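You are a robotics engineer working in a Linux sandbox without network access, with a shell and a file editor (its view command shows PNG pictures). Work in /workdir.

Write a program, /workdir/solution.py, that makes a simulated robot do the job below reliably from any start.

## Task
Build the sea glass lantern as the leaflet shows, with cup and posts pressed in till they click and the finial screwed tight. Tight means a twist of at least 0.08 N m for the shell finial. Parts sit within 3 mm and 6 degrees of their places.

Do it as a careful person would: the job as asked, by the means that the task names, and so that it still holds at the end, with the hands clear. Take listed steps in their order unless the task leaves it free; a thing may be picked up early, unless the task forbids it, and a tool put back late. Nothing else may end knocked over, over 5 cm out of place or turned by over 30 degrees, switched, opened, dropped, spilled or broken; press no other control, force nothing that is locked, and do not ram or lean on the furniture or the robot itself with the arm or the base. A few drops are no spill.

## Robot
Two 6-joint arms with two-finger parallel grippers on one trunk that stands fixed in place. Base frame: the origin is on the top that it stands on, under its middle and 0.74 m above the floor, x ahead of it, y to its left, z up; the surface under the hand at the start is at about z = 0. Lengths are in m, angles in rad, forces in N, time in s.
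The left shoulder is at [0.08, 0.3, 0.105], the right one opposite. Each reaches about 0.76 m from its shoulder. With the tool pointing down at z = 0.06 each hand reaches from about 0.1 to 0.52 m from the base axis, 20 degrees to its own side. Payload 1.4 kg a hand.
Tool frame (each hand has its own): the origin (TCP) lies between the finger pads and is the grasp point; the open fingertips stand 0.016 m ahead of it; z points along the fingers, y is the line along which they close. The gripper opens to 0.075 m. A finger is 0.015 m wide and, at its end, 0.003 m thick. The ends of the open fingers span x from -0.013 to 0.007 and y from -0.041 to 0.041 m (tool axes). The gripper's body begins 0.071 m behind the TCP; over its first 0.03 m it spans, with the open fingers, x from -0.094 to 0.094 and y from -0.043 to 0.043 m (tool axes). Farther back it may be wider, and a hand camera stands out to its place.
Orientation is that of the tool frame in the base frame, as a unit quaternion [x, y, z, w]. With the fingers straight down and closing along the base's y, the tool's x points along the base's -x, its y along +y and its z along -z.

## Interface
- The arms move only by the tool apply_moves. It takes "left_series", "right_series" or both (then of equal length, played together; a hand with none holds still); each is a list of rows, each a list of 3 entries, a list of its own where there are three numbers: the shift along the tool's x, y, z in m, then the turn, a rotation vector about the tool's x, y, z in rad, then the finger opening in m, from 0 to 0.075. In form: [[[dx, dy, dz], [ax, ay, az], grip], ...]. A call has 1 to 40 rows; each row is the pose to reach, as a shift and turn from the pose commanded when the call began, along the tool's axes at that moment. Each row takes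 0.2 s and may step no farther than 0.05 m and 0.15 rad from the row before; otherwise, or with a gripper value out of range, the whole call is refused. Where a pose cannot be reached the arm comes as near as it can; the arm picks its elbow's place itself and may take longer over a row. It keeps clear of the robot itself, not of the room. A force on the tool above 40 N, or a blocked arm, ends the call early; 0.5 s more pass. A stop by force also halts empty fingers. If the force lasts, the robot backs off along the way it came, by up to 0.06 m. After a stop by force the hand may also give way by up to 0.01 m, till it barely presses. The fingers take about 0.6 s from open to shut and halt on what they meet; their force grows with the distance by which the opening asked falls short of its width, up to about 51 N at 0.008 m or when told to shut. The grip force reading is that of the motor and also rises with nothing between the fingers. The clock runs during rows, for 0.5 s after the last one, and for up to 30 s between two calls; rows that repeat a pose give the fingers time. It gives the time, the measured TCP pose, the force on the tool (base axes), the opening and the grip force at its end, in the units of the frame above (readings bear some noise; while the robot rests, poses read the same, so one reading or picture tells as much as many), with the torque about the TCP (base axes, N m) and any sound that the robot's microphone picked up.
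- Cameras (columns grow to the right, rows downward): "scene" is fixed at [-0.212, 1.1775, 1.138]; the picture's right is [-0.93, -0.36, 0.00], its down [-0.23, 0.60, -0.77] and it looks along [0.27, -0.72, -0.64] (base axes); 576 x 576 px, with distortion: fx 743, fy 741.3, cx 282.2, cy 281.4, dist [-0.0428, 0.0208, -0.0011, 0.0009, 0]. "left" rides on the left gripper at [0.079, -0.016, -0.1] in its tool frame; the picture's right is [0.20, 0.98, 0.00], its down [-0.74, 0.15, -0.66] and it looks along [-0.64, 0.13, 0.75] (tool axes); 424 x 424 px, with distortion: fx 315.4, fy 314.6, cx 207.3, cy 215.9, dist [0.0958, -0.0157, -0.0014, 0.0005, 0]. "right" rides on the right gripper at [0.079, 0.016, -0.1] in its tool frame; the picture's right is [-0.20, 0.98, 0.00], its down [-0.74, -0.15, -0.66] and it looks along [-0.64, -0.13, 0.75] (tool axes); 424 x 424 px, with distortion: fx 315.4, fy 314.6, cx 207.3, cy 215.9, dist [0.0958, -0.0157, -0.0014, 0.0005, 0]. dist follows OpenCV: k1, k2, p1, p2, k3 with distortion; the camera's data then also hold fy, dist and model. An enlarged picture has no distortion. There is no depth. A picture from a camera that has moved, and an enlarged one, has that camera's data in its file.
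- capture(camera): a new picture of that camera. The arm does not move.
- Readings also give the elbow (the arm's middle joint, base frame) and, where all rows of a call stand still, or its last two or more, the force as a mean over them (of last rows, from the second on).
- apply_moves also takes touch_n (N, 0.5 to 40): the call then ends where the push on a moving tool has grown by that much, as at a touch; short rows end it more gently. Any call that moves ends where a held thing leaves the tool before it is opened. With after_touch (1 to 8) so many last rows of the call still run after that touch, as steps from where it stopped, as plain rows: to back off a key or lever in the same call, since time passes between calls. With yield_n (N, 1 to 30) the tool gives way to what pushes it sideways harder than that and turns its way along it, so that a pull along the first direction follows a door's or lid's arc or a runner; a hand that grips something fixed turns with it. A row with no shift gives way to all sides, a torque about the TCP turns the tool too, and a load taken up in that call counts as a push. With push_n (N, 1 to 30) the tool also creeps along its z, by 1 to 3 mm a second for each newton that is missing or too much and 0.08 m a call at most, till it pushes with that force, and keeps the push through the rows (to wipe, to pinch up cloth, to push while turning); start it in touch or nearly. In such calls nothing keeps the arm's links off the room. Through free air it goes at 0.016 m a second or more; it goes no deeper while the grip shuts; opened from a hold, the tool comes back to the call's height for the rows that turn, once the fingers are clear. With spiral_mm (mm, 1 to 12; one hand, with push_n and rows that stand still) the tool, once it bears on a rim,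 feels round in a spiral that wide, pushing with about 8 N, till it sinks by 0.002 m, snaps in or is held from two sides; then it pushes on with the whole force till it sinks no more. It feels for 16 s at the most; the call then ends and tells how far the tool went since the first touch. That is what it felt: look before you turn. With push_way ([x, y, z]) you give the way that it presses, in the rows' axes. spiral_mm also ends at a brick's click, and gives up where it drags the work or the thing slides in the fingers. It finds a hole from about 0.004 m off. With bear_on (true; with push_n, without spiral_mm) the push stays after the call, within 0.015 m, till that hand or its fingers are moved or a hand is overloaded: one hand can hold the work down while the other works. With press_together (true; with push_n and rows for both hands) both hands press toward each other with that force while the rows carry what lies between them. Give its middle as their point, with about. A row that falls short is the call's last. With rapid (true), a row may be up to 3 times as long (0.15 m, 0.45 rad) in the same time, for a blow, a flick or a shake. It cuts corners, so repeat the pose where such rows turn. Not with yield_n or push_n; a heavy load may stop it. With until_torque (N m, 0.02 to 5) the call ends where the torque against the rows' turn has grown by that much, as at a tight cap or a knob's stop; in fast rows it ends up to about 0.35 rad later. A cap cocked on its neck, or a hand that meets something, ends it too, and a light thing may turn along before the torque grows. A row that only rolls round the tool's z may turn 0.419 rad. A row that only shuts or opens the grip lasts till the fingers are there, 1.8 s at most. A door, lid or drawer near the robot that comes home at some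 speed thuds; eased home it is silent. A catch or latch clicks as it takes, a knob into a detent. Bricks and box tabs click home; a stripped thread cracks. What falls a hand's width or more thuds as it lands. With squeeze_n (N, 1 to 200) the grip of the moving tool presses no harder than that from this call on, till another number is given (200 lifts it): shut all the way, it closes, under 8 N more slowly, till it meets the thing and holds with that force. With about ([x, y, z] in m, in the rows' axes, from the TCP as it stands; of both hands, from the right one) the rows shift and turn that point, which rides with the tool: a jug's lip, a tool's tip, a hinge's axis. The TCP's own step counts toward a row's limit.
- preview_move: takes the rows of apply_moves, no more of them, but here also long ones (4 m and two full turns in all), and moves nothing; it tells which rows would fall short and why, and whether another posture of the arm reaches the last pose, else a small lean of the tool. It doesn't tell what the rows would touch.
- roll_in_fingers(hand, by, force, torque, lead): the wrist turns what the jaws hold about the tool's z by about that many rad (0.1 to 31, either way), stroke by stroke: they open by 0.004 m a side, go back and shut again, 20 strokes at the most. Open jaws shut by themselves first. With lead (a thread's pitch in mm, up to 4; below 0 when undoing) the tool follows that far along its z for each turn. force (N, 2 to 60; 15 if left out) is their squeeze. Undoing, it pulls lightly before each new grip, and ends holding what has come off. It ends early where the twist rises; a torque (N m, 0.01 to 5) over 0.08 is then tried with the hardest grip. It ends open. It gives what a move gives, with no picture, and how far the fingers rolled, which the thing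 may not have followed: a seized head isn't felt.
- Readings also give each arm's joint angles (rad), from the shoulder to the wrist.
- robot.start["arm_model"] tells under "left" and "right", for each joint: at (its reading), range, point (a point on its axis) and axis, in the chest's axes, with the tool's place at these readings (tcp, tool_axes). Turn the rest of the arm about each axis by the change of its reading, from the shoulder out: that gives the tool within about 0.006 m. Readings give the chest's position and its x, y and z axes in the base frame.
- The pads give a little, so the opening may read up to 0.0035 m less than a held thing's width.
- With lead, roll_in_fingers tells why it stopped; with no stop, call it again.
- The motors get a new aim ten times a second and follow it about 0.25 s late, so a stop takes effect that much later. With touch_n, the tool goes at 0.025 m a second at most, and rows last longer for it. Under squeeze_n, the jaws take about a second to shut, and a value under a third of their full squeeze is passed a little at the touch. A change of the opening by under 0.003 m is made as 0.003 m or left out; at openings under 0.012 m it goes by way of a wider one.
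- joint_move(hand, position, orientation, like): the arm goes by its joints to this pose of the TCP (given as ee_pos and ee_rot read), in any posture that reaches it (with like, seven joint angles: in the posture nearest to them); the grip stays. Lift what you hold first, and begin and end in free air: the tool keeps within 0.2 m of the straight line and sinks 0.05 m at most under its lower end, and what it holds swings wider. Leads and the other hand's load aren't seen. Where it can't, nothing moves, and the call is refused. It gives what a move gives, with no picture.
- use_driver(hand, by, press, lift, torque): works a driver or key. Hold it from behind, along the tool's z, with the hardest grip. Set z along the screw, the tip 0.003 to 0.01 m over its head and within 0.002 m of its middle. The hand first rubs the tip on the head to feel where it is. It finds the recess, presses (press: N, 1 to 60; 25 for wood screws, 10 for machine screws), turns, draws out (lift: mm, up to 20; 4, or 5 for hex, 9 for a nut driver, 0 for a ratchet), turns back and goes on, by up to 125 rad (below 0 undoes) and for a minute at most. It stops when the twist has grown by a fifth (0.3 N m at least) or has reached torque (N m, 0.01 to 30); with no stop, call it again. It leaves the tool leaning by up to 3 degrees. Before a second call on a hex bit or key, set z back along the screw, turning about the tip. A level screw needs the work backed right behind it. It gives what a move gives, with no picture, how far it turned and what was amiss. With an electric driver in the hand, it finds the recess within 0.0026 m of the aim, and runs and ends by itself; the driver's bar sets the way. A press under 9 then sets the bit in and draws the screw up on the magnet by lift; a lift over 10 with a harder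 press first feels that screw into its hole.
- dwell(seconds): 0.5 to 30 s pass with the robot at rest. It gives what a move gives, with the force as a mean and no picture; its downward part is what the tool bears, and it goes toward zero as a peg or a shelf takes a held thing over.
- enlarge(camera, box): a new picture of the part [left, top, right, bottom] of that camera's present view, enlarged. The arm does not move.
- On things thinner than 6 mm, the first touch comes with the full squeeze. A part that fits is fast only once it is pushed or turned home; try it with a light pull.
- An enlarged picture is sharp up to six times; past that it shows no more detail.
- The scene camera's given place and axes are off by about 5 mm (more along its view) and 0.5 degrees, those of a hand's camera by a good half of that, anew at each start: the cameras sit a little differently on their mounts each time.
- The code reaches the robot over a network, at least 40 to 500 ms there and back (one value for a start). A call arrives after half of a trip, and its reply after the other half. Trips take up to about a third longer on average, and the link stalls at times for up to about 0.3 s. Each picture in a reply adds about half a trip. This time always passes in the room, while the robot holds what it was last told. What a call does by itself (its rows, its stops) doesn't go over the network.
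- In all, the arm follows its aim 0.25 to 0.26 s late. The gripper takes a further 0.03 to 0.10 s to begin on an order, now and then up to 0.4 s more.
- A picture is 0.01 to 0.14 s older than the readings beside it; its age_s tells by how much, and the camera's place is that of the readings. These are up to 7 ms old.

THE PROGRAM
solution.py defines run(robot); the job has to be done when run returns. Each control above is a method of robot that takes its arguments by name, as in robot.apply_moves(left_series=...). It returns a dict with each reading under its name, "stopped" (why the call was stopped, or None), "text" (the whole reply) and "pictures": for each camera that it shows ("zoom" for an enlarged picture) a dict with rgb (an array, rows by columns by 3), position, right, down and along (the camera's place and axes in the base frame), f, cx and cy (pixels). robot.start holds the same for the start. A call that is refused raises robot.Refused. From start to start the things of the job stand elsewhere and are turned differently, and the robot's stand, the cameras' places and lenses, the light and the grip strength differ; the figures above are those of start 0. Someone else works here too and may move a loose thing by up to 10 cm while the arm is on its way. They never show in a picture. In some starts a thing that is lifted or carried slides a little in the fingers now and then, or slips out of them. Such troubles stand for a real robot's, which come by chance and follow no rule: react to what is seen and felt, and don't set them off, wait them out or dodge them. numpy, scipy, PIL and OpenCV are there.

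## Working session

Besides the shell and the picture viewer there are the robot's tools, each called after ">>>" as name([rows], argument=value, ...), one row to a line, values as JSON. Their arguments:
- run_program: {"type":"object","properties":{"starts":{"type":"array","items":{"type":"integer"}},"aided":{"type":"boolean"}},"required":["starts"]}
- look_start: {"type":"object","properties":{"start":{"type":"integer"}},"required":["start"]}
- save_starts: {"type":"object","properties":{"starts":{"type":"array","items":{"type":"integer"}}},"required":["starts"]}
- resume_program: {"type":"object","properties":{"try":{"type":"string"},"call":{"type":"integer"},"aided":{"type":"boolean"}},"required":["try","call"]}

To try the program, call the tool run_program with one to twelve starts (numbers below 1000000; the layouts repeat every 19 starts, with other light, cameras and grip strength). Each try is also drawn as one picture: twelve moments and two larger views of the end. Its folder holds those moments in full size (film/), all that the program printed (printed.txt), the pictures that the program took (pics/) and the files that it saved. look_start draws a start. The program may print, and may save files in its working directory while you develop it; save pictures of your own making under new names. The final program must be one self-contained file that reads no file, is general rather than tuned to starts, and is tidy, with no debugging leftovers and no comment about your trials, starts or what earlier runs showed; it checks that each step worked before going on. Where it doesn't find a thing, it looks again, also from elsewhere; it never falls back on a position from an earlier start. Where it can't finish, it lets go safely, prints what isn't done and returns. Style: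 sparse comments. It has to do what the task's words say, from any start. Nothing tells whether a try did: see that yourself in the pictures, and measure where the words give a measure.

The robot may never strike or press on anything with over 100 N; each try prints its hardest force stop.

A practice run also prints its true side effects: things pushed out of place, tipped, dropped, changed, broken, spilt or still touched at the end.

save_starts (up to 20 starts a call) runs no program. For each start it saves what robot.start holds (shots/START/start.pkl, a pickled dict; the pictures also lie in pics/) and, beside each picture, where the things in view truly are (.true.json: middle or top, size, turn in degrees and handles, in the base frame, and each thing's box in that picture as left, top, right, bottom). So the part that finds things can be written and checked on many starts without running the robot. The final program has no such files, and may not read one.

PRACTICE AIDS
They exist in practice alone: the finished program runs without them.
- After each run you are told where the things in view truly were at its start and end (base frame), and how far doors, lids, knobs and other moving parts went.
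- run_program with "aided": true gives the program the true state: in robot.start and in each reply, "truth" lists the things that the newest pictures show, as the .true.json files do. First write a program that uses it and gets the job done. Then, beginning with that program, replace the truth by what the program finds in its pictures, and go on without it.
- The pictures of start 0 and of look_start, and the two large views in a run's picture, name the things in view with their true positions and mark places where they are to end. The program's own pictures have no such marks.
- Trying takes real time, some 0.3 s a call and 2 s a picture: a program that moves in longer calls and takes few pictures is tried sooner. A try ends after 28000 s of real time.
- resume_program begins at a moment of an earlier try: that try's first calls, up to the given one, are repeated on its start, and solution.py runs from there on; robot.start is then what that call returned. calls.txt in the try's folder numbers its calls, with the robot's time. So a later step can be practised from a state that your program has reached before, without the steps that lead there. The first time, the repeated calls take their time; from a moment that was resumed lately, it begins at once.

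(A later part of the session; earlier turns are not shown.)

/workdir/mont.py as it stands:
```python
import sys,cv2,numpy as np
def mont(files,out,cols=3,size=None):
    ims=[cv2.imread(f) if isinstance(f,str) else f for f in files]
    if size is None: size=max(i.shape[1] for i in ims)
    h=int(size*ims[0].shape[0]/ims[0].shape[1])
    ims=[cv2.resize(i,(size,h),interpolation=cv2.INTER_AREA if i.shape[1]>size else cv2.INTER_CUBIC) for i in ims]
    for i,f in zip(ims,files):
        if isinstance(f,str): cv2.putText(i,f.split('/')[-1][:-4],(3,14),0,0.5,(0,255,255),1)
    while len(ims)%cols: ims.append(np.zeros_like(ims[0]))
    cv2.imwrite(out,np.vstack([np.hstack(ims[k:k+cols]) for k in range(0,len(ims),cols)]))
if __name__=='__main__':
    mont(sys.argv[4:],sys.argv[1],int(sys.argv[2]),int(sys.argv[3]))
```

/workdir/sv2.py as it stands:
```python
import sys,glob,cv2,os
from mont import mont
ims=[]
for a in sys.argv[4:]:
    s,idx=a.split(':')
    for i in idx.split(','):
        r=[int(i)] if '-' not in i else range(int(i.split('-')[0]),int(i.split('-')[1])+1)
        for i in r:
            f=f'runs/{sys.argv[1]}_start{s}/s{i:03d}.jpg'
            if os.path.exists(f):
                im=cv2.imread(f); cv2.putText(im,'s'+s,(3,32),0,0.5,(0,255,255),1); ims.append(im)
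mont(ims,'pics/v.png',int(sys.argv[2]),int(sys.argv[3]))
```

>>> run_program(starts=[38,39,40,41,42,44,45,47])

```text
start 38: the program ran to its end; ended at 977 s after 534 calls; force stops 0; side effects: none; picture: runs/022_start38/film.png
truly, at the start (base frame, m): lantern base middle [0.213, 0.05, 0.017], turned 94.0 degrees; sea glass pane middle [0.327, -0.299, 0.057], turned -26.0 degrees; sea glass pane middle [0.292, -0.371, 0.057], turned -26.0 degrees; sea glass pane middle [0.31, -0.335, 0.057], turned -26.0 degrees; sea glass pane middle [0.275, -0.407, 0.057], turned -26.0 degrees; votive candle middle [0.386, 0.297, 0.025], turned 121.0 degrees; top frame middle [0.193, 0.246, 0.006], turned 1.0 degrees; lantern roof middle [0.216, -0.125, 0.03], turned -54.0 degrees; corner post middle [0.413, 0.197, 0.07], turned -90.0 degrees; corner post middle [0.413, 0.147, 0.07], turned -90.0 degrees; corner post middle [0.413, 0.097, 0.07], turned -90.0 degrees; corner post middle [0.413, 0.047, 0.07], turned -90.0 degrees; candle cup middle [0.445, -0.032, 0.012], turned 79.0 degrees; shell finial middle [0.441, -0.13, 0.014], turned 75.0 degrees; pane block middle [0.301, -0.353, 0.013], turned -116.0 degrees; post block middle [0.413, 0.122, 0.014], turned -90.0 degrees
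truly, at the end (base frame, m): lantern base middle [0.199, 0.052, 0.017], turned 114.0 degrees; sea glass pane middle [0.18, 0.095, 0.075], turned 24.0 degrees; sea glass pane middle [0.243, 0.071, 0.075], turned 114.0 degrees; sea glass pane middle [0.218, 0.008, 0.075], turned 24.0 degrees; votive candle middle [0.2, 0.052, 0.062], turned 55.0 degrees; top frame middle [0.199, 0.052, 0.132], turned -67.0 degrees; lantern roof middle [0.199, 0.052, 0.16], turned -68.0 degrees; corner post middle [0.224, 0.115, 0.074], turned -157.0 degrees; corner post middle [0.263, 0.027, 0.074], turned -156.0 degrees; corner post middle [0.136, 0.076, 0.074], turned -157.0 degrees; corner post middle [0.175, -0.012, 0.074], turned -156.0 degrees; shell finial middle [0.199, 0.052, 0.202], turned -29.0 degrees; pane block middle [0.301, -0.353, 0.013], turned -116.0 degrees; post block middle [0.413, 0.122, 0.014], turned -90.0 degrees; lantern leaflet middle [0.619, -0.09, 0.133], turned -90.0 degrees; thumb nut middle [0.545, 0.51, 0.008], turned 90.0 degrees

start 39: the program ran to its end; ended at 975 s after 525 calls; force stops 0; side effects: none; picture: runs/022_start39/film.png
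truly, at the start (base frame, m): lantern base middle [0.331, -0.098, 0.017], turned -101.0 degrees; sea glass pane middle [0.449, -0.323, 0.057], turned 1.0 degrees; sea glass pane middle [0.451, -0.403, 0.057], turned 1.0 degrees; sea glass pane middle [0.45, -0.363, 0.057], turned 1.0 degrees; sea glass pane middle [0.452, -0.443, 0.057], turned 1.0 degrees; votive candle middle [0.317, 0.035, 0.025], turned -177.0 degrees; top frame middle [0.294, 0.229, 0.006], turned 45.0 degrees; lantern roof middle [0.322, -0.347, 0.03], turned 0.0 degrees; corner post middle [0.461, 0.186, 0.07], turned -100.0 degrees; corner post middle [0.453, 0.137, 0.07], turned -100.0 degrees; corner post middle [0.444, 0.088, 0.07], turned -100.0 degrees; corner post middle [0.435, 0.039, 0.07], turned -100.0 degrees; candle cup middle [0.152, 0.011, 0.012], turned 44.0 degrees; shell finial middle [0.315, -0.475, 0.014], turned 107.0 degrees; post block middle [0.448, 0.112, 0.014], turned -100.0 degrees; pane block middle [0.451, -0.383, 0.013], turned -89.0 degrees
truly, at the end (base frame, m): lantern base middle [0.331, -0.098, 0.017], turned -101.0 degrees; sea glass pane middle [0.378, -0.106, 0.075], turned 79.0 degrees; sea glass pane middle [0.284, -0.09, 0.075], turned 79.0 degrees; sea glass pane middle [0.322, -0.145, 0.075], turned -11.0 degrees; top frame middle [0.331, -0.098, 0.132], turned 79.0 degrees; lantern roof middle [0.331, -0.098, 0.16], turned 78.0 degrees; corner post middle [0.369, -0.154, 0.074], turned -101.0 degrees; corner post middle [0.387, -0.06, 0.074], turned -101.0 degrees; corner post middle [0.275, -0.137, 0.074], turned 170.0 degrees; corner post middle [0.293, -0.042, 0.074], turned -100.0 degrees; shell finial middle [0.331, -0.098, 0.202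], turned -95.0 degrees; pane block middle [0.451, -0.383, 0.013], turned -89.0 degrees; post block middle [0.448, 0.112, 0.014], turned -100.0 degrees; lantern leaflet middle [0.619, -0.09, 0.133], turned -90.0 degrees; wick bar middle [0.48, 0.58, 0.007], turned -90.0 degrees

start 40: the program ran to its end; ended at 324 s after 175 calls; force stops 0; side effects: none; picture: runs/022_start40/film.png
truly, at the start (base frame, m): lantern base middle [0.203, -0.104, 0.017], turned 6.0 degrees; sea glass pane middle [0.421, -0.287, 0.057], turned 13.0 degrees; sea glass pane middle [0.439, -0.365, 0.057], turned 13.0 degrees; sea glass pane middle [0.43, -0.326, 0.057], turned 13.0 degrees; sea glass pane middle [0.448, -0.404, 0.057], turned 13.0 degrees; votive candle middle [0.24, 0.032, 0.025], turned -134.0 degrees; top frame middle [0.201, 0.213, 0.006], turned 83.0 degrees; lantern roof middle [0.183, -0.277, 0.03], turned -173.0 degrees; corner post middle [0.377, 0.188, 0.07], turned -100.0 degrees; corner post middle [0.369, 0.139, 0.07], turned -100.0 degrees; corner post middle [0.36, 0.09, 0.07], turned -100.0 degrees; corner post middle [0.352, 0.04, 0.07], turned -100.0 degrees; candle cup middle [0.408, -0.159, 0.012], turned 162.0 degrees; shell finial middle [0.317, -0.3, 0.014], turned -106.0 degrees; pane block middle [0.435, -0.345, 0.013], turned -77.0 degrees; post block middle [0.364, 0.114, 0.014], turned -100.0 degrees
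truly, at the end (base frame, m): lantern base middle [0.203, -0.104, 0.017], turned 6.0 degrees; sea glass pane middle [0.421, -0.287, 0.057], turned 13.0 degrees; sea glass pane middle [0.439, -0.365, 0.057], turned 13.0 degrees; sea glass pane middle [0.43, -0.326, 0.057], turned 13.0 degrees; sea glass pane middle [0.448, -0.404, 0.057], turned 13.0 degrees; votive candle middle [0.24, 0.032, 0.025], turned -134.0 degrees; top frame middle [0.201, 0.213, 0.006], turned 83.0 degrees; lantern roof middle [0.183, -0.277, 0.03], turned -173.0 degrees; corner post middle [0.377, 0.188, 0.07], turned -100.0 degrees; corner post middle [0.369, 0.139, 0.07], turned -100.0 degrees; corner post middle [0.36, 0.09, 0.07], turned -100.0 degrees; corner post middle [0.352, 0.04, 0.07], turned -100.0 degrees; candle cup middle [0.408, -0.159, 0.012], turned 162.0 degrees; shell finial middle [0.317, -0.3, 0.014], turned -106.0 degrees; pane block middle [0.435, -0.345, 0.013], turned -77.0 degrees; post block middle [0.364, 0.114, 0.014], turned -100.0 degrees
Stopped, as not found: leaflet. Not done: cup, candle, post, post, post, post, pane, pane, pane, pane, frame, roof, finial, tightening the finial.

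start 41: the program ran to its end; ended at 1176 s after 601 calls; force stops 0; side effects: none; picture: runs/022_start41/film.png
truly, at the start (base frame, m): lantern base middle [0.184, -0.022, 0.017], turned -82.0 degrees; sea glass pane middle [0.425, -0.232, 0.057], turned -9.0 degrees; sea glass pane middle [0.412, -0.311, 0.057], turned -9.0 degrees; sea glass pane middle [0.419, -0.271, 0.057], turned -9.0 degrees; sea glass pane middle [0.406, -0.35, 0.057], turned -9.0 degrees; votive candle middle [0.16, 0.22, 0.025], turned 99.0 degrees; top frame middle [0.219, 0.346, 0.006], turned 151.0 degrees; lantern roof middle [0.402, -0.033, 0.03], turned 85.0 degrees; corner post middle [0.456, 0.254, 0.07], turned -109.0 degrees; corner post middle [0.44, 0.206, 0.07], turned -109.0 degrees; corner post middle [0.424, 0.159, 0.07], turned -109.0 degrees; corner post middle [0.408, 0.111, 0.07], turned -109.0 degrees; candle cup middle [0.292, 0.125, 0.012], turned -119.0 degrees; shell finial middle [0.292, -0.211, 0.014], turned -61.0 degrees; pane block middle [0.416, -0.291, 0.013], turned -99.0 degrees; post block middle [0.432, 0.182, 0.014], turned -109.0 degrees
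truly, at the end (base frame, m): lantern base middle [0.213, -0.031, 0.017], turned -76.0 degrees; top frame middle [0.213, -0.031, 0.132], turned 14.0 degrees; lantern roof middle [0.213, -0.031, 0.16], turned 103.0 degrees; corner post middle [0.247, 0.028, 0.074], turned -166.0 degrees; corner post middle [0.154, 0.004, 0.074], turned -165.0 degrees; corner post middle [0.178, -0.089, 0.074], turned -165.0 degrees; shell finial middle [0.213, -0.031, 0.202], turned -29.0 degrees; pane block middle [0.416, -0.291, 0.013], turned -99.0 degrees; post block middle [0.432, 0.183, 0.014], turned -109.0 degrees

start 42: the program ran to its end; ended at 1141 s after 528 calls; force stops 0; side effects: none; picture: runs/022_start42/film.png
truly, at the start (base frame, m): lantern base middle [0.259, -0.081, 0.017], turned -131.0 degrees; sea glass pane middle [0.442, -0.192, 0.057], turned -1.0 degrees; sea glass pane middle [0.44, -0.272, 0.057], turned -1.0 degrees; sea glass pane middle [0.441, -0.232, 0.057], turned -1.0 degrees; sea glass pane middle [0.439, -0.312, 0.057], turned -1.0 degrees; votive candle middle [0.241, 0.094, 0.025], turned -68.0 degrees; top frame middle [0.218, 0.315, 0.006], turned -3.0 degrees; lantern roof middle [0.282, -0.287, 0.03], turned -2.0 degrees; corner post middle [0.407, 0.208, 0.07], turned -83.0 degrees; corner post middle [0.412, 0.158, 0.07], turned -83.0 degrees; corner post middle [0.418, 0.109, 0.07], turned -83.0 degrees; corner post middle [0.424, 0.059, 0.07], turned -83.0 degrees; candle cup middle [0.442, -0.044, 0.012], turned 89.0 degrees; shell finial middle [0.475, -0.465, 0.014], turned -96.0 degrees; pane block middle [0.44, -0.252, 0.013], turned -91.0 degrees; post block middle [0.415, 0.134, 0.014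], turned -83.0 degrees
truly, at the end (base frame, m): lantern base middle [0.243, -0.071, 0.017], turned -164.0 degrees; sea glass pane middle [0.256, -0.117, 0.075], turned 16.0 degrees; sea glass pane middle [0.289, -0.057, 0.075], turned 106.0 degrees; sea glass pane middle [0.231, -0.024, 0.075], turned 16.0 degrees; sea glass pane middle [0.197, -0.084, 0.075], turned 106.0 degrees; top frame middle [0.243, -0.071, 0.132], turned -165.0 degrees; lantern roof middle [0.243, -0.071, 0.16], turned 14.0 degrees; corner post middle [0.302, -0.104, 0.074], turned -164.0 degrees; corner post middle [0.276, -0.011, 0.074], turned -164.0 degrees; corner post middle [0.184, -0.038, 0.074], turned -164.0 degrees; corner post middle [0.21, -0.13, 0.074], turned -164.0 degrees; shell finial middle [0.243, -0.071, 0.202], turned -83.0 degrees; pane block middle [0.44, -0.252, 0.013], turned -91.0 degrees; post block middle [0.415, 0.134, 0.014], turned -83.0 degrees; lantern leaflet middle [0.613, -0.094, 0.133], turned -89.0 degrees

start 44: the program ran to its end; ended at 1003 s after 593 calls; force stops 0; side effects: none; picture: runs/022_start44/film.png
truly, at the start (base frame, m): lantern base middle [0.297, 0.06, 0.017], turned 152.0 degrees; sea glass pane middle [0.447, -0.183, 0.057], turned -22.0 degrees; sea glass pane middle [0.417, -0.259, 0.057], turned -22.0 degrees; sea glass pane middle [0.432, -0.221, 0.057], turned -22.0 degrees; sea glass pane middle [0.402, -0.295, 0.057], turned -22.0 degrees; votive candle middle [0.19, 0.216, 0.025], turned 116.0 degrees; top frame middle [0.21, 0.405, 0.006], turned 66.0 degrees; lantern roof middle [0.209, -0.153, 0.03], turned -172.0 degrees; corner post middle [0.415, 0.38, 0.07], turned -117.0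 degrees; corner post middle [0.393, 0.335, 0.07], turned -117.0 degrees; corner post middle [0.37, 0.291, 0.07], turned -117.0 degrees; corner post middle [0.348, 0.246, 0.07], turned -117.0 degrees; candle cup middle [0.467, -0.041, 0.012], turned 111.0 degrees; shell finial middle [0.565, -0.286, 0.014], turned -55.0 degrees; pane block middle [0.425, -0.239, 0.013], turned -112.0 degrees; post block middle [0.381, 0.313, 0.014], turned -117.0 degrees
truly, at the end (base frame, m): lantern base middle [0.284, 0.041, 0.017], turned 111.0 degrees; sea glass pane middle [0.267, 0.085, 0.075], turned 21.0 degrees; top frame middle [0.284, 0.041, 0.132], turned -70.0 degrees; lantern roof middle [0.284, 0.041, 0.16], turned -161.0 degrees; corner post middle [0.312, 0.103, 0.074], turned -159.0 degrees; corner post middle [0.222, 0.068, 0.074], turned -159.0 degrees; shell finial middle [0.284, 0.041, 0.202], turned -40.0 degrees; post block middle [0.381, 0.313, 0.014], turned -117.0 degrees; pane block middle [0.424, -0.24, 0.013], turned -112.0 degrees

start 45: the program ran to its end; ended at 614 s after 397 calls; force stops 0; side effects: none; picture: runs/022_start45/film.png
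truly, at the start (base frame, m): lantern base middle [0.158, -0.079, 0.017], turned -10.0 degrees; sea glass pane middle [0.366, -0.308, 0.057], turned 6.0 degrees; sea glass pane middle [0.374, -0.388, 0.057], turned 6.0 degrees; sea glass pane middle [0.37, -0.348, 0.057], turned 6.0 degrees; sea glass pane middle [0.378, -0.428, 0.057], turned 6.0 degrees; votive candle middle [0.509, 0.174, 0.025], turned -62.0 degrees; top frame middle [0.187, 0.149, 0.006], turned -48.0 degrees; lantern roof middle [0.23, -0.299, 0.03], turned 10.0 degrees; corner post middle [0.393, 0.286, 0.07], turned -100.0 degrees; corner post middle [0.384, 0.237, 0.07], turned -100.0 degrees; corner post middle [0.376, 0.188, 0.07], turned -100.0 degrees; corner post middle [0.368, 0.138, 0.07], turned -100.0 degrees; candle cup middle [0.424, 0.023, 0.012], turned 92.0 degrees; shell finial middle [0.356, -0.176, 0.014], turned -21.0 degrees; pane block middle [0.372, -0.368, 0.013], turned -84.0 degrees; post block middle [0.38, 0.212, 0.014], turned -100.0 degrees
truly, at the end (base frame, m): lantern base middle [0.221, -0.051, 0.017], turned 6.0 degrees; sea glass pane middle [0.174, -0.056, 0.075], turned 96.0 degrees; sea glass pane middle [0.215, -0.003, 0.075], turned 6.0 degrees; sea glass pane middle [0.268, -0.045, 0.075], turned 96.0 degrees; sea glass pane middle [0.226, -0.099, 0.075], turned 6.0 degrees; votive candle middle [0.221, -0.052, 0.062], turned -57.0 degrees; top frame middle [0.187, 0.149, 0.006], turned -48.0 degrees; lantern roof middle [0.23, -0.299, 0.03], turned 10.0 degrees; corner post middle [0.274, -0.093, 0.074], turned -173.0 degrees; corner post middle [0.179, -0.104, 0.074], turned -174.0 degrees; corner post middle [0.263, 0.002, 0.074], turned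 -174.0 degrees; corner post middle [0.168, -0.008, 0.074], turned -173.0 degrees; candle cup middle [0.221, -0.051, 0.038], turned 53.0 degrees; shell finial middle [0.356, -0.176, 0.014], turned -21.0 degrees; pane block middle [0.372, -0.368, 0.013], turned -84.0 degrees; post block middle [0.38, 0.212, 0.014], turned -100.0 degrees
Stopped, as no arm can take the pane to its place. Not done: pane, frame, roof, finial, tightening the finial.

start 47: the program crashed; ended at 1685 s after 791 calls; force stops 0; side effects: none; picture: runs/022_start47/film.png
truly, at the start (base frame, m): lantern base middle [0.284, -0.199, 0.017], turned 84.0 degrees; sea glass pane middle [0.36, -0.345, 0.057], turned 0.0 degrees; sea glass pane middle [0.36, -0.425, 0.057], turned 0.0 degrees; sea glass pane middle [0.36, -0.385, 0.057], turned 0.0 degrees; sea glass pane middle [0.361, -0.465, 0.057], turned 0.0 degrees; top frame middle [0.228, 0.206, 0.006], turned 30.0 degrees; lantern roof middle [0.206, -0.368, 0.03], turned 113.0 degrees; corner post middle [0.424, 0.238, 0.07], turned -106.0 degrees; corner post middle [0.41, 0.19, 0.07], turned -106.0 degrees; corner post middle [0.396, 0.142, 0.07], turned -106.0 degrees; corner post middle [0.382, 0.094, 0.07], turned -106.0 degrees; candle cup middle [0.27, -0.016, 0.012], turned 174.0 degrees; shell finial middle [0.603, -0.475, 0.014], turned -172.0 degrees; post block middle [0.403, 0.166, 0.014], turned -106.0 degrees; pane block middle [0.36, -0.405, 0.013], turned -90.0 degrees; thumb nut middle [0.545, 0.51, 0.008], turned 90.0 degrees
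truly, at the end (base frame, m): lantern base middle [0.284, -0.156, 0.017], turned 88.0 degrees; sea glass pane middle [0.36, -0.345, 0.057], turned 0.0 degrees; sea glass pane middle [0.36, -0.425, 0.057], turned 0.0 degrees; sea glass pane middle [0.36, -0.385, 0.057], turned 0.0 degrees; sea glass pane middle [0.361, -0.463, 0.057], turned 0.0 degrees; votive candle middle [0.283, -0.157, 0.062], turned 30.0 degrees; top frame middle [0.228, 0.206, 0.006], turned 30.0 degrees; lantern roof middle [0.206, -0.368, 0.03], turned 113.0 degrees; corner post middle [0.424, 0.238, 0.07], turned -106.0 degrees; corner post middle [0.213, -0.552, 0.01], turned 81.0 degrees; corner post middle [0.333, -0.11, 0.074], turned 178.0 degrees; corner post middle [0.237, -0.106, 0.074], turned 178.0 degrees; candle cup middle [0.284, -0.156, 0.038], turned 142.0 degrees; shell finial middle [0.603, -0.475, 0.014], turned -172.0 degrees; pane block middle [0.36, -0.405, 0.013], turned -90.0 degrees; post block middle [0.403, 0.165, 0.014], turned -106.0 degrees
Stopped, as not found: base. Not done: post, post, pane, pane, pane, pane, frame, roof, finial, tightening the finial.
Traceback (most recent call last):
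  File "solution.py", line 2245, in run
    builder.rig.picture('scene', builder.corners(builder.world.family(builder.base)), 0.03)  # DEBUG
                                 ~~~~~~~~~~~~~~~^^^^^^^^^^^^^^^^^^^^^^^^^^^^^^^^^^^^
  File "solution.py", line 1432, in corners
    return np.vstack([apply(self.world.pose(body), body.shape.corners) for body in bodies])
                            ~~~~~~~~~~~~~~~^^^^^^
  File "solution.py", line 608, in pose
    return self.arm(node).forward(self.joints(node)) if node in HANDS else self.pose(node.parent) @ self.local(node)
                                                                                                    ~~~~~~~~~~^^^^^^
  File "solution.py", line 572, in local
    return nudged(body.anchor, self.x[body.slot])
  File "solution.py", line 72, in nudged
    return pose(T[:3, 3] + step[:3], turn(step[3:]) @ T[:3, :3])
                ~^^^^^^^
TypeError: 'NoneType' object is not subscriptable
```

```bash
cd /workdir; for s in 38 39 40 41 42 44 45 47; do echo "== $s"; grep -E "TROUBLE|RECOVER|relay|anchored|CUT|thud|crack" runs/022_start$s/log.txt | cut -c1-220 | head -40; done
```

```text
== 38
 619 relay finial [ 0.44 -0.11  0.01] [-0. -1.  0.]
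1225    call 386 right CUT stopped in row 19 (right hand): the torque grew by the amount asked; the commanded pose is now the measured one stopped in row 19 (right hand): the torque grew by the amount asked; the commande
== 39
 626 relay finial [ 0.24 -0.4   0.01] [0.71 0.71 0.  ]
1201    call 370 right CUT stopped in row 22 (right hand): the torque grew by the amount asked; the commanded pose is now the measured one stopped in row 22 (right hand): the torque grew by the amount asked; the commande
== 40
== 41
 721 relay finial [ 0.28 -0.36  0.01] [0.71 0.71 0.  ]
1348    call 415 left CUT stopped in row 15 (left hand): the torque grew by the amount asked; the commanded pose is now the measured one stopped in row 15 (left hand): the torque grew by the amount asked; the commanded p
== 42
1321    call 366 left CUT stopped in row 22 (left hand): the torque grew by the amount asked; the commanded pose is now the measured one stopped in row 22 (left hand): the torque grew by the amount asked; the commanded p
== 44
   0    call 1 left CUT out of reach left hand out of reach, approached as far as the arm can: row 2 (row 2: joint 4 at its end (1 is at the shoulder); short by 0.009 m and 0.0 rad)
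  20    anchored [ 10.46  -7.94   6.5  -10.01  -4.06 -13.36]
1245    call 391 right CUT stopped in row 17 (right hand): the torque grew by the amount asked; the commanded pose is now the measured one stopped in row 17 (right hand): the torque grew by the amount asked; the commande
== 45
 544 TROUBLE the pane stuck in its grooves
 581 TROUBLE the pane stuck in its grooves
 614 TROUBLE the pane stuck in its grooves
 650 TROUBLE the pane stuck in its grooves
 681 TROUBLE the pane stuck in its grooves
 681 TROUBLE no arm can take the pane to its place
 681 TROUBLE no arm can take the pane to its place
 682    call 294 right  None heard: thud
== 47
 298 TROUBLE the base was not where it should be
 298 RECOVER base None [ 0.28 -0.16  0.  ]
 616 TROUBLE not found: base
 877 TROUBLE not found: base
1163 TROUBLE not found: base
1438 TROUBLE not found: base
1707 TROUBLE not found: base
1976 TROUBLE not found: base
```

View /workdir/runs/022_start38/film.png

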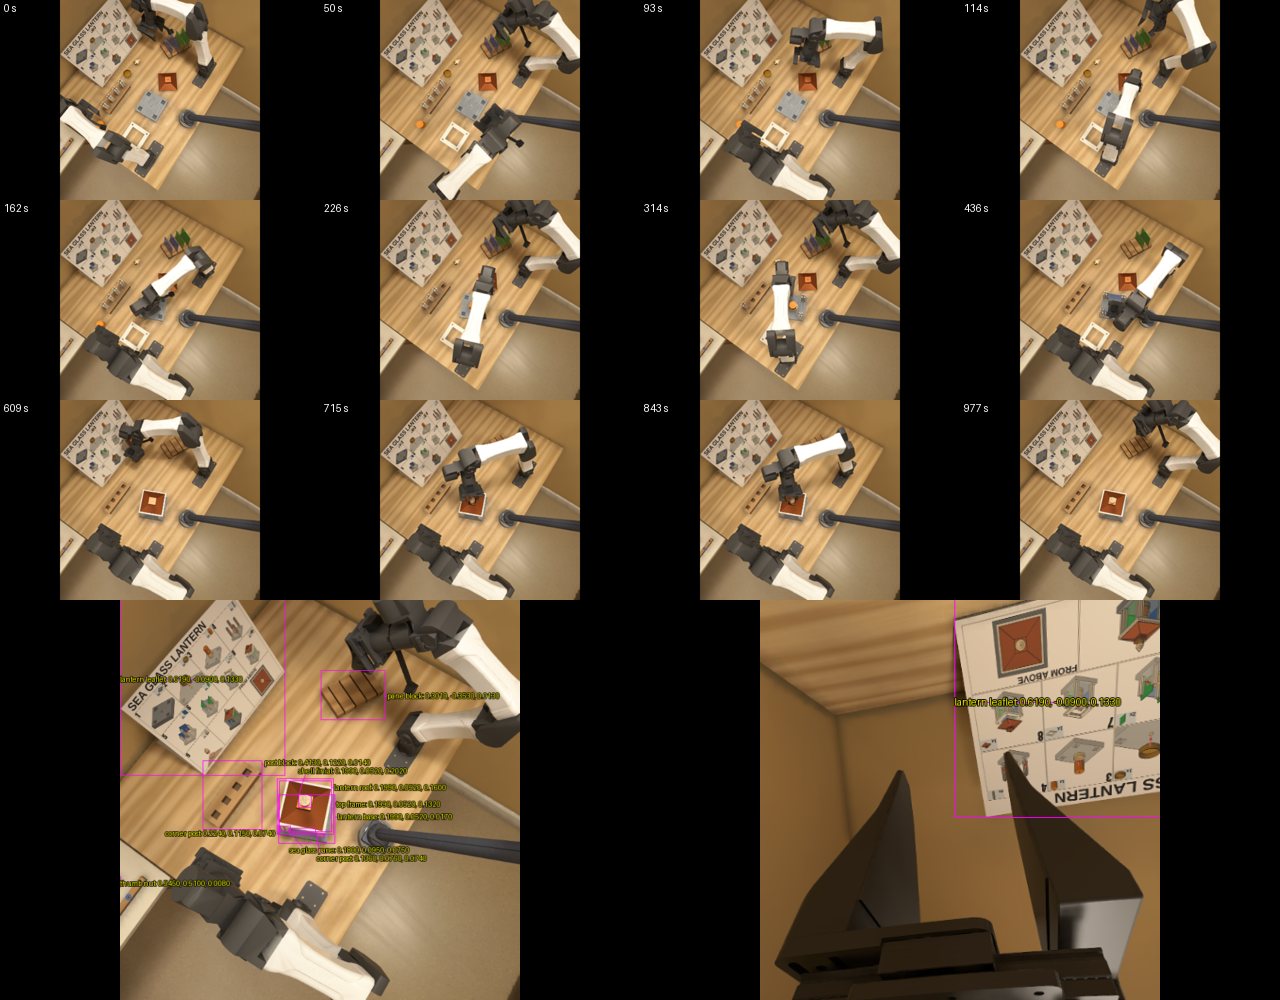

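```bash
cd /workdir && grep -E "leaflet" runs/022_start40/log.txt | cut -c1-200 | head -40; echo; sed -n '/take pane/,$p' runs/022_start45/log.txt | tail -150 | cut -c1-170 | head -90
```

```text
   7    candidate 1 scene leaflet 0.420 0.006 match 0.75 0.67 n 123 s 6 colour 0.05 shown 1.00 False
   7    candidate 2 scene leaflet 0.624 0.278 match 0.64 0.00 n 0 s 0 colour 0.29 shown 0.97 None
  32    candidate 21 left leaflet 0.449 -0.067 match 0.64 0.00 n 0 s 0 colour 0.59 shown 0.74 None
  48    candidate 33 left leaflet 0.155 0.027 match 0.43 0.00 n 0 s 0 colour 0.15 shown 0.33 None
  75    candidate 43 right leaflet 0.944 -0.370 match 0.58 0.00 n 0 s 0 colour 0.90 shown 0.10 None
  76    candidate 44 right leaflet 0.464 -0.130 match 0.46 0.00 n 0 s 0 colour 0.34 shown 0.61 None
  83    candidate 50 right leaflet 0.500 -0.227 match 0.33 0.00 n 0 s 0 colour 0.11 shown 0.14 None
  98    candidate 57 scene leaflet 0.412 0.004 match 0.75 0.53 n 116 s 1 colour 0.05 shown 1.00 False
  99    candidate 58 scene leaflet 0.169 0.042 match 0.67 0.61 n 115 s 0 colour 0.38 shown 0.91 False
 105 explore right [0.2  0.21 0.01] ['leaflet', 'post block'] ['frame']
 109 explore right [0.36 0.12 0.11] ['leaflet'] ['post block']
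 111    candidate 65 right leaflet 0.362 0.233 match 0.32 0.41 n 69 s 7 colour 0.13 shown 0.58 False
 112 explore right [ 0.54 -0.18  0.02] ['leaflet'] []
 115    candidate 67 right leaflet 0.426 -0.142 match 0.52 0.34 n 102 s 11 colour 0.08 shown 0.47 False
 116 explore right [ 0.3  -0.46  0.02] ['leaflet'] []
 122 explore left [0.54 0.06 0.02] ['leaflet'] []
 123    candidate 70 left leaflet 0.637 0.117 match 0.53 0.00 n 0 s 0 colour 0.34 shown 0.95 None
 127 explore right [ 0.34 -0.18  0.02] ['leaflet'] []
 129    candidate 72 right leaflet 0.312 -0.212 match 0.35 0.00 n 0 s 0 colour 0.03 shown 0.47 None
 134 explore left [ 0.07 -0.14  0.02] ['leaflet'] []
 140 explore left [ 0.1  -0.46  0.02] ['leaflet'] []
 142    candidate 75 left leaflet 0.145 -0.213 match 0.43 0.00 n 0 s 0 colour 0.17 shown 0.55 None
 147 explore right [ 0.5  -0.46  0.02] ['leaflet'] []
 150 explore right [ 0.42 -0.02  0.02] ['leaflet'] []
 151    candidate 78 right leaflet 0.418 -0.119 match 0.40 0.50 n 20 s 12 colour 0.12 shown 0.66 False
 153 explore right [0.1  0.1  0.02] ['leaflet'] []
 158 explore left [0.54 0.26 0.02] ['leaflet'] []
 160    candidate 81 left leaflet 0.541 0.218 match 0.62 0.00 n 0 s 0 colour 0.20 shown 0.67 None
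 164 explore right [0.22 0.34 0.02] ['leaflet'] []
 166    candidate 83 right leaflet 0.306 0.264 match 0.68 0.54 n 90 s 8 colour 0.19 shown 0.84 False
 171 explore left [ 0.1  -0.42  0.02] ['leaflet'] []
 178 explore right [ 0.57 -0.34  0.02] ['leaflet'] []
 180    candidate 86 right leaflet 0.426 -0.372 match 0.35 0.00 n 0 s 0 colour 0.08 shown 0.61 None
 182 explore right [ 0.54 -0.06  0.02] ['leaflet'] []
 184    candidate 89 right leaflet 0.419 -0.224 match 0.52 0.39 n 97 s 6 colour 0.04 shown 0.61 False
 190 explore right [0.07 0.3  0.02] ['leaflet'] []
 191    candidate 91 right leaflet 0.684 0.502 match 0.78 0.00 n 0 s 0 colour 0.00 shown 0.00 None
 194 explore right [ 0.26 -0.46  0.02] ['leaflet'] []
 201 explore left [ 0.07 -0.14  0.02] ['leaflet'] []
 204 explore left [0.54 0.3  0.02] ['leaflet'] []

 411    down to 103.0 [ -0.27   0.36 102.81  -0.16   3.39  -0.14] [2.7, 2.5, 1.9]
 412    down to 98.0 [ 0.33 -0.3  97.32  0.06 -2.02 -1.55] [3.5, 1.8, 2.0]
 414    down to 93.0 [-0.25 -1.05 92.66 -0.15 -0.82  4.06] [3.1, 1.6, 1.6]
 415    down to 88.0 [-0.74 -1.06 87.89 -2.91  4.06  1.9 ] [3.2, 0.7, 1.2]
 418    down to 65.9 [-0.83 -0.5  64.91 -4.84  8.07 -4.52] [0.4, 0.1, -0.6]
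 421    down to 43.9 [ 0.54 -1.32 42.9  -7.84  2.96 -4.03] [4.1, 3.2, 2.4]
 424    down to 22.0 [-0.48 -1.19 21.62 -2.95  1.96  2.26] [2.6, 1.7, 1.6]
 426    down to 0.0 [-0.62 -1.45  0.77 -1.51  2.71 -5.  ] [1.3, -0.1, 2.3]
 428    seated [-1.15 -0.31  0.69 -0.04 -0.32  1.43] [-0.4, -1.6, 3.4]
 432    see 78 right base 0.94 n844 s7 OK
 432    see 78 right pane 1.00 n38 s0 OK
 433    see 79 scene base 0.98 n1118 s6 OK
 433    see 79 scene pane 0.97 n117 s1 OK
 433    verify [ 0.14 -0.65 -0.13  4.45 -1.45 -0.99]
 433 CHECKPOINT left5 call 271
 433 take pane right tilt 36 [-0.45  0.02  2.03  0.54  0.31  0.46]
 436    see 80 right pane block 0.99 n336 s8 OK
 437    see 81 right pane block 0.99 n365 s2 OK
 440    miss [ 0.52  1.29  1.19 -2.49  5.1  -1.26] gap 2.2 58.8
 443    hover [ 0.99 -0.19  1.61  1.3  -0.45 -0.78] tilt 35
 449    see 82 right base 0.85 n213 s3 OK
 449    see 82 right pane 0.95 n133 s1 OK
 449    sight right [True, True] [ -0.86  -0.05 126.26  -5.53  12.19  -1.93] +-1.44
 450    see 83 scene base 0.96 n1093 s5 OK
 450    see 83 scene pane 0.95 n126 s0 OK
 450    sight scene [True, True] [ -0.68  -0.   126.54  -6.35   3.75  -2.72] +-0.22
 454    see 84 right base 0.95 n241 s1 OK
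 455    see 84 right pane 0.98 n165 s0 OK
 455    sight right [True, True] [ -1.47  -0.72 113.2   -3.64   8.13  -1.5 ] +-0.47
 456    see 85 scene base 0.97 n1081 s3 OK
 456    see 85 scene pane 0.81 n124 s1 OK
 456    sight scene [True, True] [ -1.9   -0.77 113.54  -3.74   8.07  -0.68] +-0.19
 460    aimed [ -0.49   0.35 111.66  -0.07   1.51   0.88]
 462    down to 108.0 [ -0.02   0.22 109.31   3.57  -0.49  -0.93] [0.0, 2.8, 1.8]
 463    down to 103.0 [  0.42  -1.65 103.15  -1.2    3.43  -6.38] [1.0, 3.5, 2.0]
 465    down to 98.0 [ 1.53  0.37 97.72  5.85 -0.6  -5.72] [1.9, 0.6, 2.0]
 467    down to 93.0 [ 0.39  0.12 93.57 -2.49 -5.01  1.53] [2.6, 0.9, 2.5]
 469    down to 88.0 [ 0.56  0.28 87.95  4.16 -2.61 -2.75] [0.1, 2.5, 2.2]
 472    down to 66.0 [ 0.36  0.17 66.64 -0.05 -0.74 -0.12] [2.2, 3.4, 2.8]
 476    down to 44.0 [ 0.75 -0.36 45.13  0.31 -0.91 -0.95] [0.7, 2.8, 1.0]
 479    down to 22.0 [ 0.23 -0.33 22.85 -1.48 -0.58 -3.61] [2.0, 1.9, -0.1]
 482    down to 0.0 [ 0.7  -0.83  0.79 -3.36  0.73  0.14] [-0.2, 0.7, 2.7]
 485    seated [ 0.55 -0.28  0.93 -0.77  0.88  1.75] [0.8, 0.4, 5.0]
 489    see 86 right base 0.94 n573 s7 OK
 489    see 86 right pane 0.93 n46 s0 OK
 490    see 87 scene base 0.98 n1051 s5 OK
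 490    see 87 scene pane 1.00 n45 s0 OK
 490    verify [  0.28  -0.16   0.97   2.57 -18.31   6.03]
 490 CHECKPOINT left4 call 304
 490 take pane right tilt 41 [-0.34 -0.1   2.19  0.4   0.28  0.35]
 492    see 88 right pane block 0.96 n227 s2 OK
 494    see 89 right pane block 1.00 n225 s3 OK
 497    miss [ 0.13 -0.02 -0.03 -3.53  0.   -1.43] gap 2.2 59.1
 499    hover [ 1.22  0.1   1.35  1.33 -0.62 -0.99] tilt 41
 505    see 90 right base 0.87 n257 s7 OK
 505    see 90 right pane 0.95 n138 s1 OK
 505    sight right [True, True] [ -2.    -0.61 127.79   1.21  20.51   2.49] +-1.41
 509    see 91 right base 0.92 n278 s2 OK
 509    see 91 right pane 0.97 n151 s0 OK
 509    sight right [True, True] [  0.69  -0.24 113.05  -1.12   0.32   3.15] +-0.91
 513    aimed [ -0.77   1.43 112.9    7.12   0.83   4.78]
 515    down to 108.0 [  0.41   0.7  109.88   8.62   0.68   0.24] [-0.9, 1.7, 1.1]
 516    down to 103.0 [ -0.33  -0.64 102.3    0.     0.96  -4.24] [1.5, -0.1, -0.9]
 518    down to 98.0 [-0.07  0.17 96.69 -3.62  0.63  1.49] [1.1, 2.8, 0.7]
 520    down to 93.0 [ 0.33  0.18 93.23 -1.33 -1.88  1.  ] [0.5, 3.8, 1.5]
 522    down to 88.0 [ 0.57  0.28 89.76  1.78 -3.52 -1.63] [1.2, 2.3, 1.7]
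 525    down to 67.3 [ 0.83  0.16 67.11 -2.68 -3.82  0.13] [0.4, 2.9, 1.7]
 529    down to 44.9 [ 0.57 -0.11 45.27 -4.09 -5.43 -0.12] [2.2, 2.6, 1.5]
 533    down to 22.4 [ 1.32 -0.2  24.05  1.93 -1.23 -0.11] [-0.4, 2.6, 1.3]
 537    down to 0.0 [ 1.64  0.62 10.81  8.07 -7.01  0.66] [1.5, 0.6, 8.8]
 544 TROUBLE the pane stuck in its grooves
 544 CHECKPOINT trouble330 call 330
 544    hover [ 1.23  0.09  1.37  1.32 -0.63 -1.  ] tilt 41
 546    see 92 right base 0.87 n250 s3 OK
 546    see 92 right pane 0.97 n139 s0 OK
 546    sight right [True, True] [ -0.86  -0.45 128.32  -0.33  11.88   3.9 ] +-1.29
 550    see 93 right base 0.95 n271 s1 OK
 550    see 93 right pane 0.97 n152 s0 OK
 550    sight right [True, True] [  0.1    0.99 113.15  -1.61  -2.35   5.19] +-0.90
 554    aimed [ -0.36  -0.65 111.52  -0.36   2.17   0.67]
 556    down to 108.0 [ -0.42   0.38 108.32   2.75   0.18  -1.01] [1.0, 3.1, 1.0]
 558    down to 103.0 [ -0.09   0.08 103.53  -4.7   -0.16   3.14] [1.1, 3.2, 2.3]
 560    down to 98.0 [-0.    0.08 97.35  1.66 -2.51  3.09] [0.9, 4.0, 2.9]
 562    down to 93.0 [ 0.65  0.37 94.68  4.71 -6.    2.41] [1.0, 3.4, 2.2]
 564    down to 88.0 [ 0.62  0.29 88.24 -0.31 -5.76 -2.73] [1.4, 0.4, 2.3]
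 568    down to 66.2 [ 1.4   0.05 66.49 -4.77 -6.11 -0.94] [0.1, 2.8, 1.4]
 572    down to 44.1 [ 0.98  0.39 46.33 -6.29 -8.36  0.22] [0.3, 1.8, 2.1]
 576    down to 22.1 [  2.56   0.91  41.6   21.75 -20.38   5.32] [-1.2, 1.9, 10.9]
 581 TROUBLE the pane stuck in its grooves
 581 CHECKPOINT trouble347 call 347
```

```bash
cd /workdir && awk '$1>=200 && $1<=330' runs/022_start47/log.txt | cut -c1-190 | tail -90
```

```text
 201    down to 8.0 [ 0.18 -0.11  5.84 -0.28 -1.71 -0.06] [2.4, -6.4, 2.4]
 203    down to 4.0 [-0.16 -0.39  4.33 -0.39  1.26  0.79] [2.1, -2.8, 3.8]
 205    down to 0.0 [-0.11 -0.5   4.24 -6.15 -1.4   1.06] [3.4, -7.0, 4.8]
 209    call 91 left  None heard: snap
 209    press 10 [0.6, -0.4, 15.1] True
 211    seated [ -0.77   0.66   2.57 -10.6    0.35   3.25] [-3.1, 5.0, 2.1]
 214    see 59 left base 0.97 n769 s2 OK
 214    see 59 left post 0.97 n405 s0 OK
 215    see 60 scene base 0.99 n134 s1 OK
 216    verify [-0.24  0.71  1.32 -1.04  4.09 10.93]
 216 CHECKPOINT left10 call 155
 216 take post left tilt 30 [-0.45  0.14  1.82  0.68  0.07  0.15]
 218    see 61 left post block 0.98 n812 s1 OK
 220    see 62 left post block 0.98 n837 s1 OK
 223    miss [ 0.67  0.26  1.61 -1.75 -0.39 -2.21] gap 19.2 52.5
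 226    hover [-0.9   0.72  0.83  1.18 -0.35 -0.63] tilt 30
 230    see 63 left base 0.89 n264 s5 OK
 230    see 63 left post 0.94 n326 s1 OK
 230    sight left [True, True] [  0.66   1.68  33.04 -18.65   8.17   8.68] +-0.62
 234    see 64 left base 0.97 n130 s1 OK
 234    see 64 left post 0.98 n322 s6 OK
 234    sight left [True, True] [-0.78 -1.07 19.05 -9.73 -5.97 -6.81] +-0.45
 237    aimed [-0.4   0.04 15.39  0.42  0.2  -1.88]
 239    down to 12.0 [ 1.38 -1.26 14.34 -5.95 -6.89  3.55] [3.1, -4.8, 3.8]
 241    down to 8.0 [  0.48  -1.47  13.87 -11.66  -0.96   1.57] [3.6, -3.7, 4.8]
 250    see 65 left base 0.99 n148 s8 OK
 250    see 65 left post 0.99 n317 s1 OK
 250    sight left [True, True] [-0.57  2.5  16.74  9.51  9.52  4.47] +-0.65
 250    see 66 right base 0.98 n550 s4 OK
 250    see 66 right post 0.99 n234 s31 OK
 251    sight right [True, True] [-0.46  1.26 15.12 35.66  9.92  1.29] +-0.08
 256    aimed [-1.01  1.04 16.03  2.84  2.36  2.86]
 257    down to 12.0 [ 0.74 -0.93 14.11 -3.27 -3.58  1.27] [2.9, -2.2, 2.2]
 259    down to 8.0 [-0.3  -0.36  5.96  1.23 -1.02 -3.76] [1.5, -1.4, 0.2]
 261    down to 4.0 [-0.17 -0.63  4.08 -0.46  1.31 -3.65] [2.2, -3.6, 1.9]
 262    down to 0.0 [ 0.25 -0.72  2.15 -4.73  1.42  1.96] [3.1, -4.7, 4.3]
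 267    call 120 left  None heard: snap
 267    press 10 [1.6, -1.5, 11.5] True
 269    seated [-0.18 -1.64  1.09 -7.88 -6.13  0.17] [2.0, -0.8, 1.7]
 273    see 67 left base 0.98 n685 s4 OK
 273    see 67 left post 0.99 n418 s0 OK
 274    see 68 scene base 0.86 n49 s2 OK
 274    verify [  0.06   0.81   1.3  -12.33   2.75  15.82]
 274 CHECKPOINT left9 call 192
 274 take post right tilt 45 [0.89 0.89 0.84 0.67 0.28 0.28]
 279    see 69 right post block 0.97 n627 s2 OK
 281    see 70 right post block 0.96 n663 s2 OK
 285    miss [-0.21 -1.05  1.83  6.56 -2.75 -5.48] gap 18.9 53.2
 289    hover [ 0.48 -0.42  2.29  0.56 -0.36 -0.39] tilt 45
 296    see 71 right base 0.69 n85 s7 NO
 296    again base 0.69 n85 s7 False
 296    see 71 right post 0.98 n319 s3 OK
 296    sight right [False, True] [ -3.68   2.39  31.94  10.14  15.26 -16.12] +-2.22
 298 TROUBLE the base was not where it should be
 298 CHECKPOINT trouble205 call 205
 298 RECOVER base None [ 0.28 -0.16  0.  ]
 299    see 72 scene post block 0.95 n120 s0 OK
 299    edge 72 scene -0.5780000000000001
 307 explore right [ 0.3  -0.14  0.02] ['base'] []
 308    edge 73 right None
 309    candidate 74 right base 0.283 -0.155 match 0.38 0.97 n 377 s 9 colour 0.18 shown 0.66 False
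 313 explore right [ 0.34 -0.22  0.02] ['base'] []
 313    edge 75 right None
 315    candidate 76 right base 0.283 -0.156 match 0.36 0.96 n 242 s 3 colour 0.48 shown 0.19 False
 318 explore right [ 0.26 -0.06  0.02] ['base'] []
 319    see 77 right post block 0.96 n151 s0 OK
 319    edge 77 right None
 320    candidate 78 right base 0.192 -0.153 match 0.30 0.30 n 739 s 11 colour 0.13 shown 0.91 False
```

```bash
cd /workdir && python3 sv2.py 022 4 400 47:69,71,73,74,75,76 40:0,1,2,21 45:91,93 && ls runs/022_start47 | tail -20 && sed -n '/not found/q;p' runs/022_start47/log.txt | grep -c candidate; grep -n "heard\|left the tool" runs/022_start47/calls.txt | head
```

```text
s343.jpg
s344.jpg
s345.jpg
s346.jpg
s347.jpg
s348.jpg
s349.jpg
s350.jpg
s351.jpg
s352.jpg
s353.jpg
s354.jpg
s355.jpg
s356.jpg
s357.jpg
s358.jpg
s359.jpg
s360.jpg
s361.jpg
solution.py
41
```

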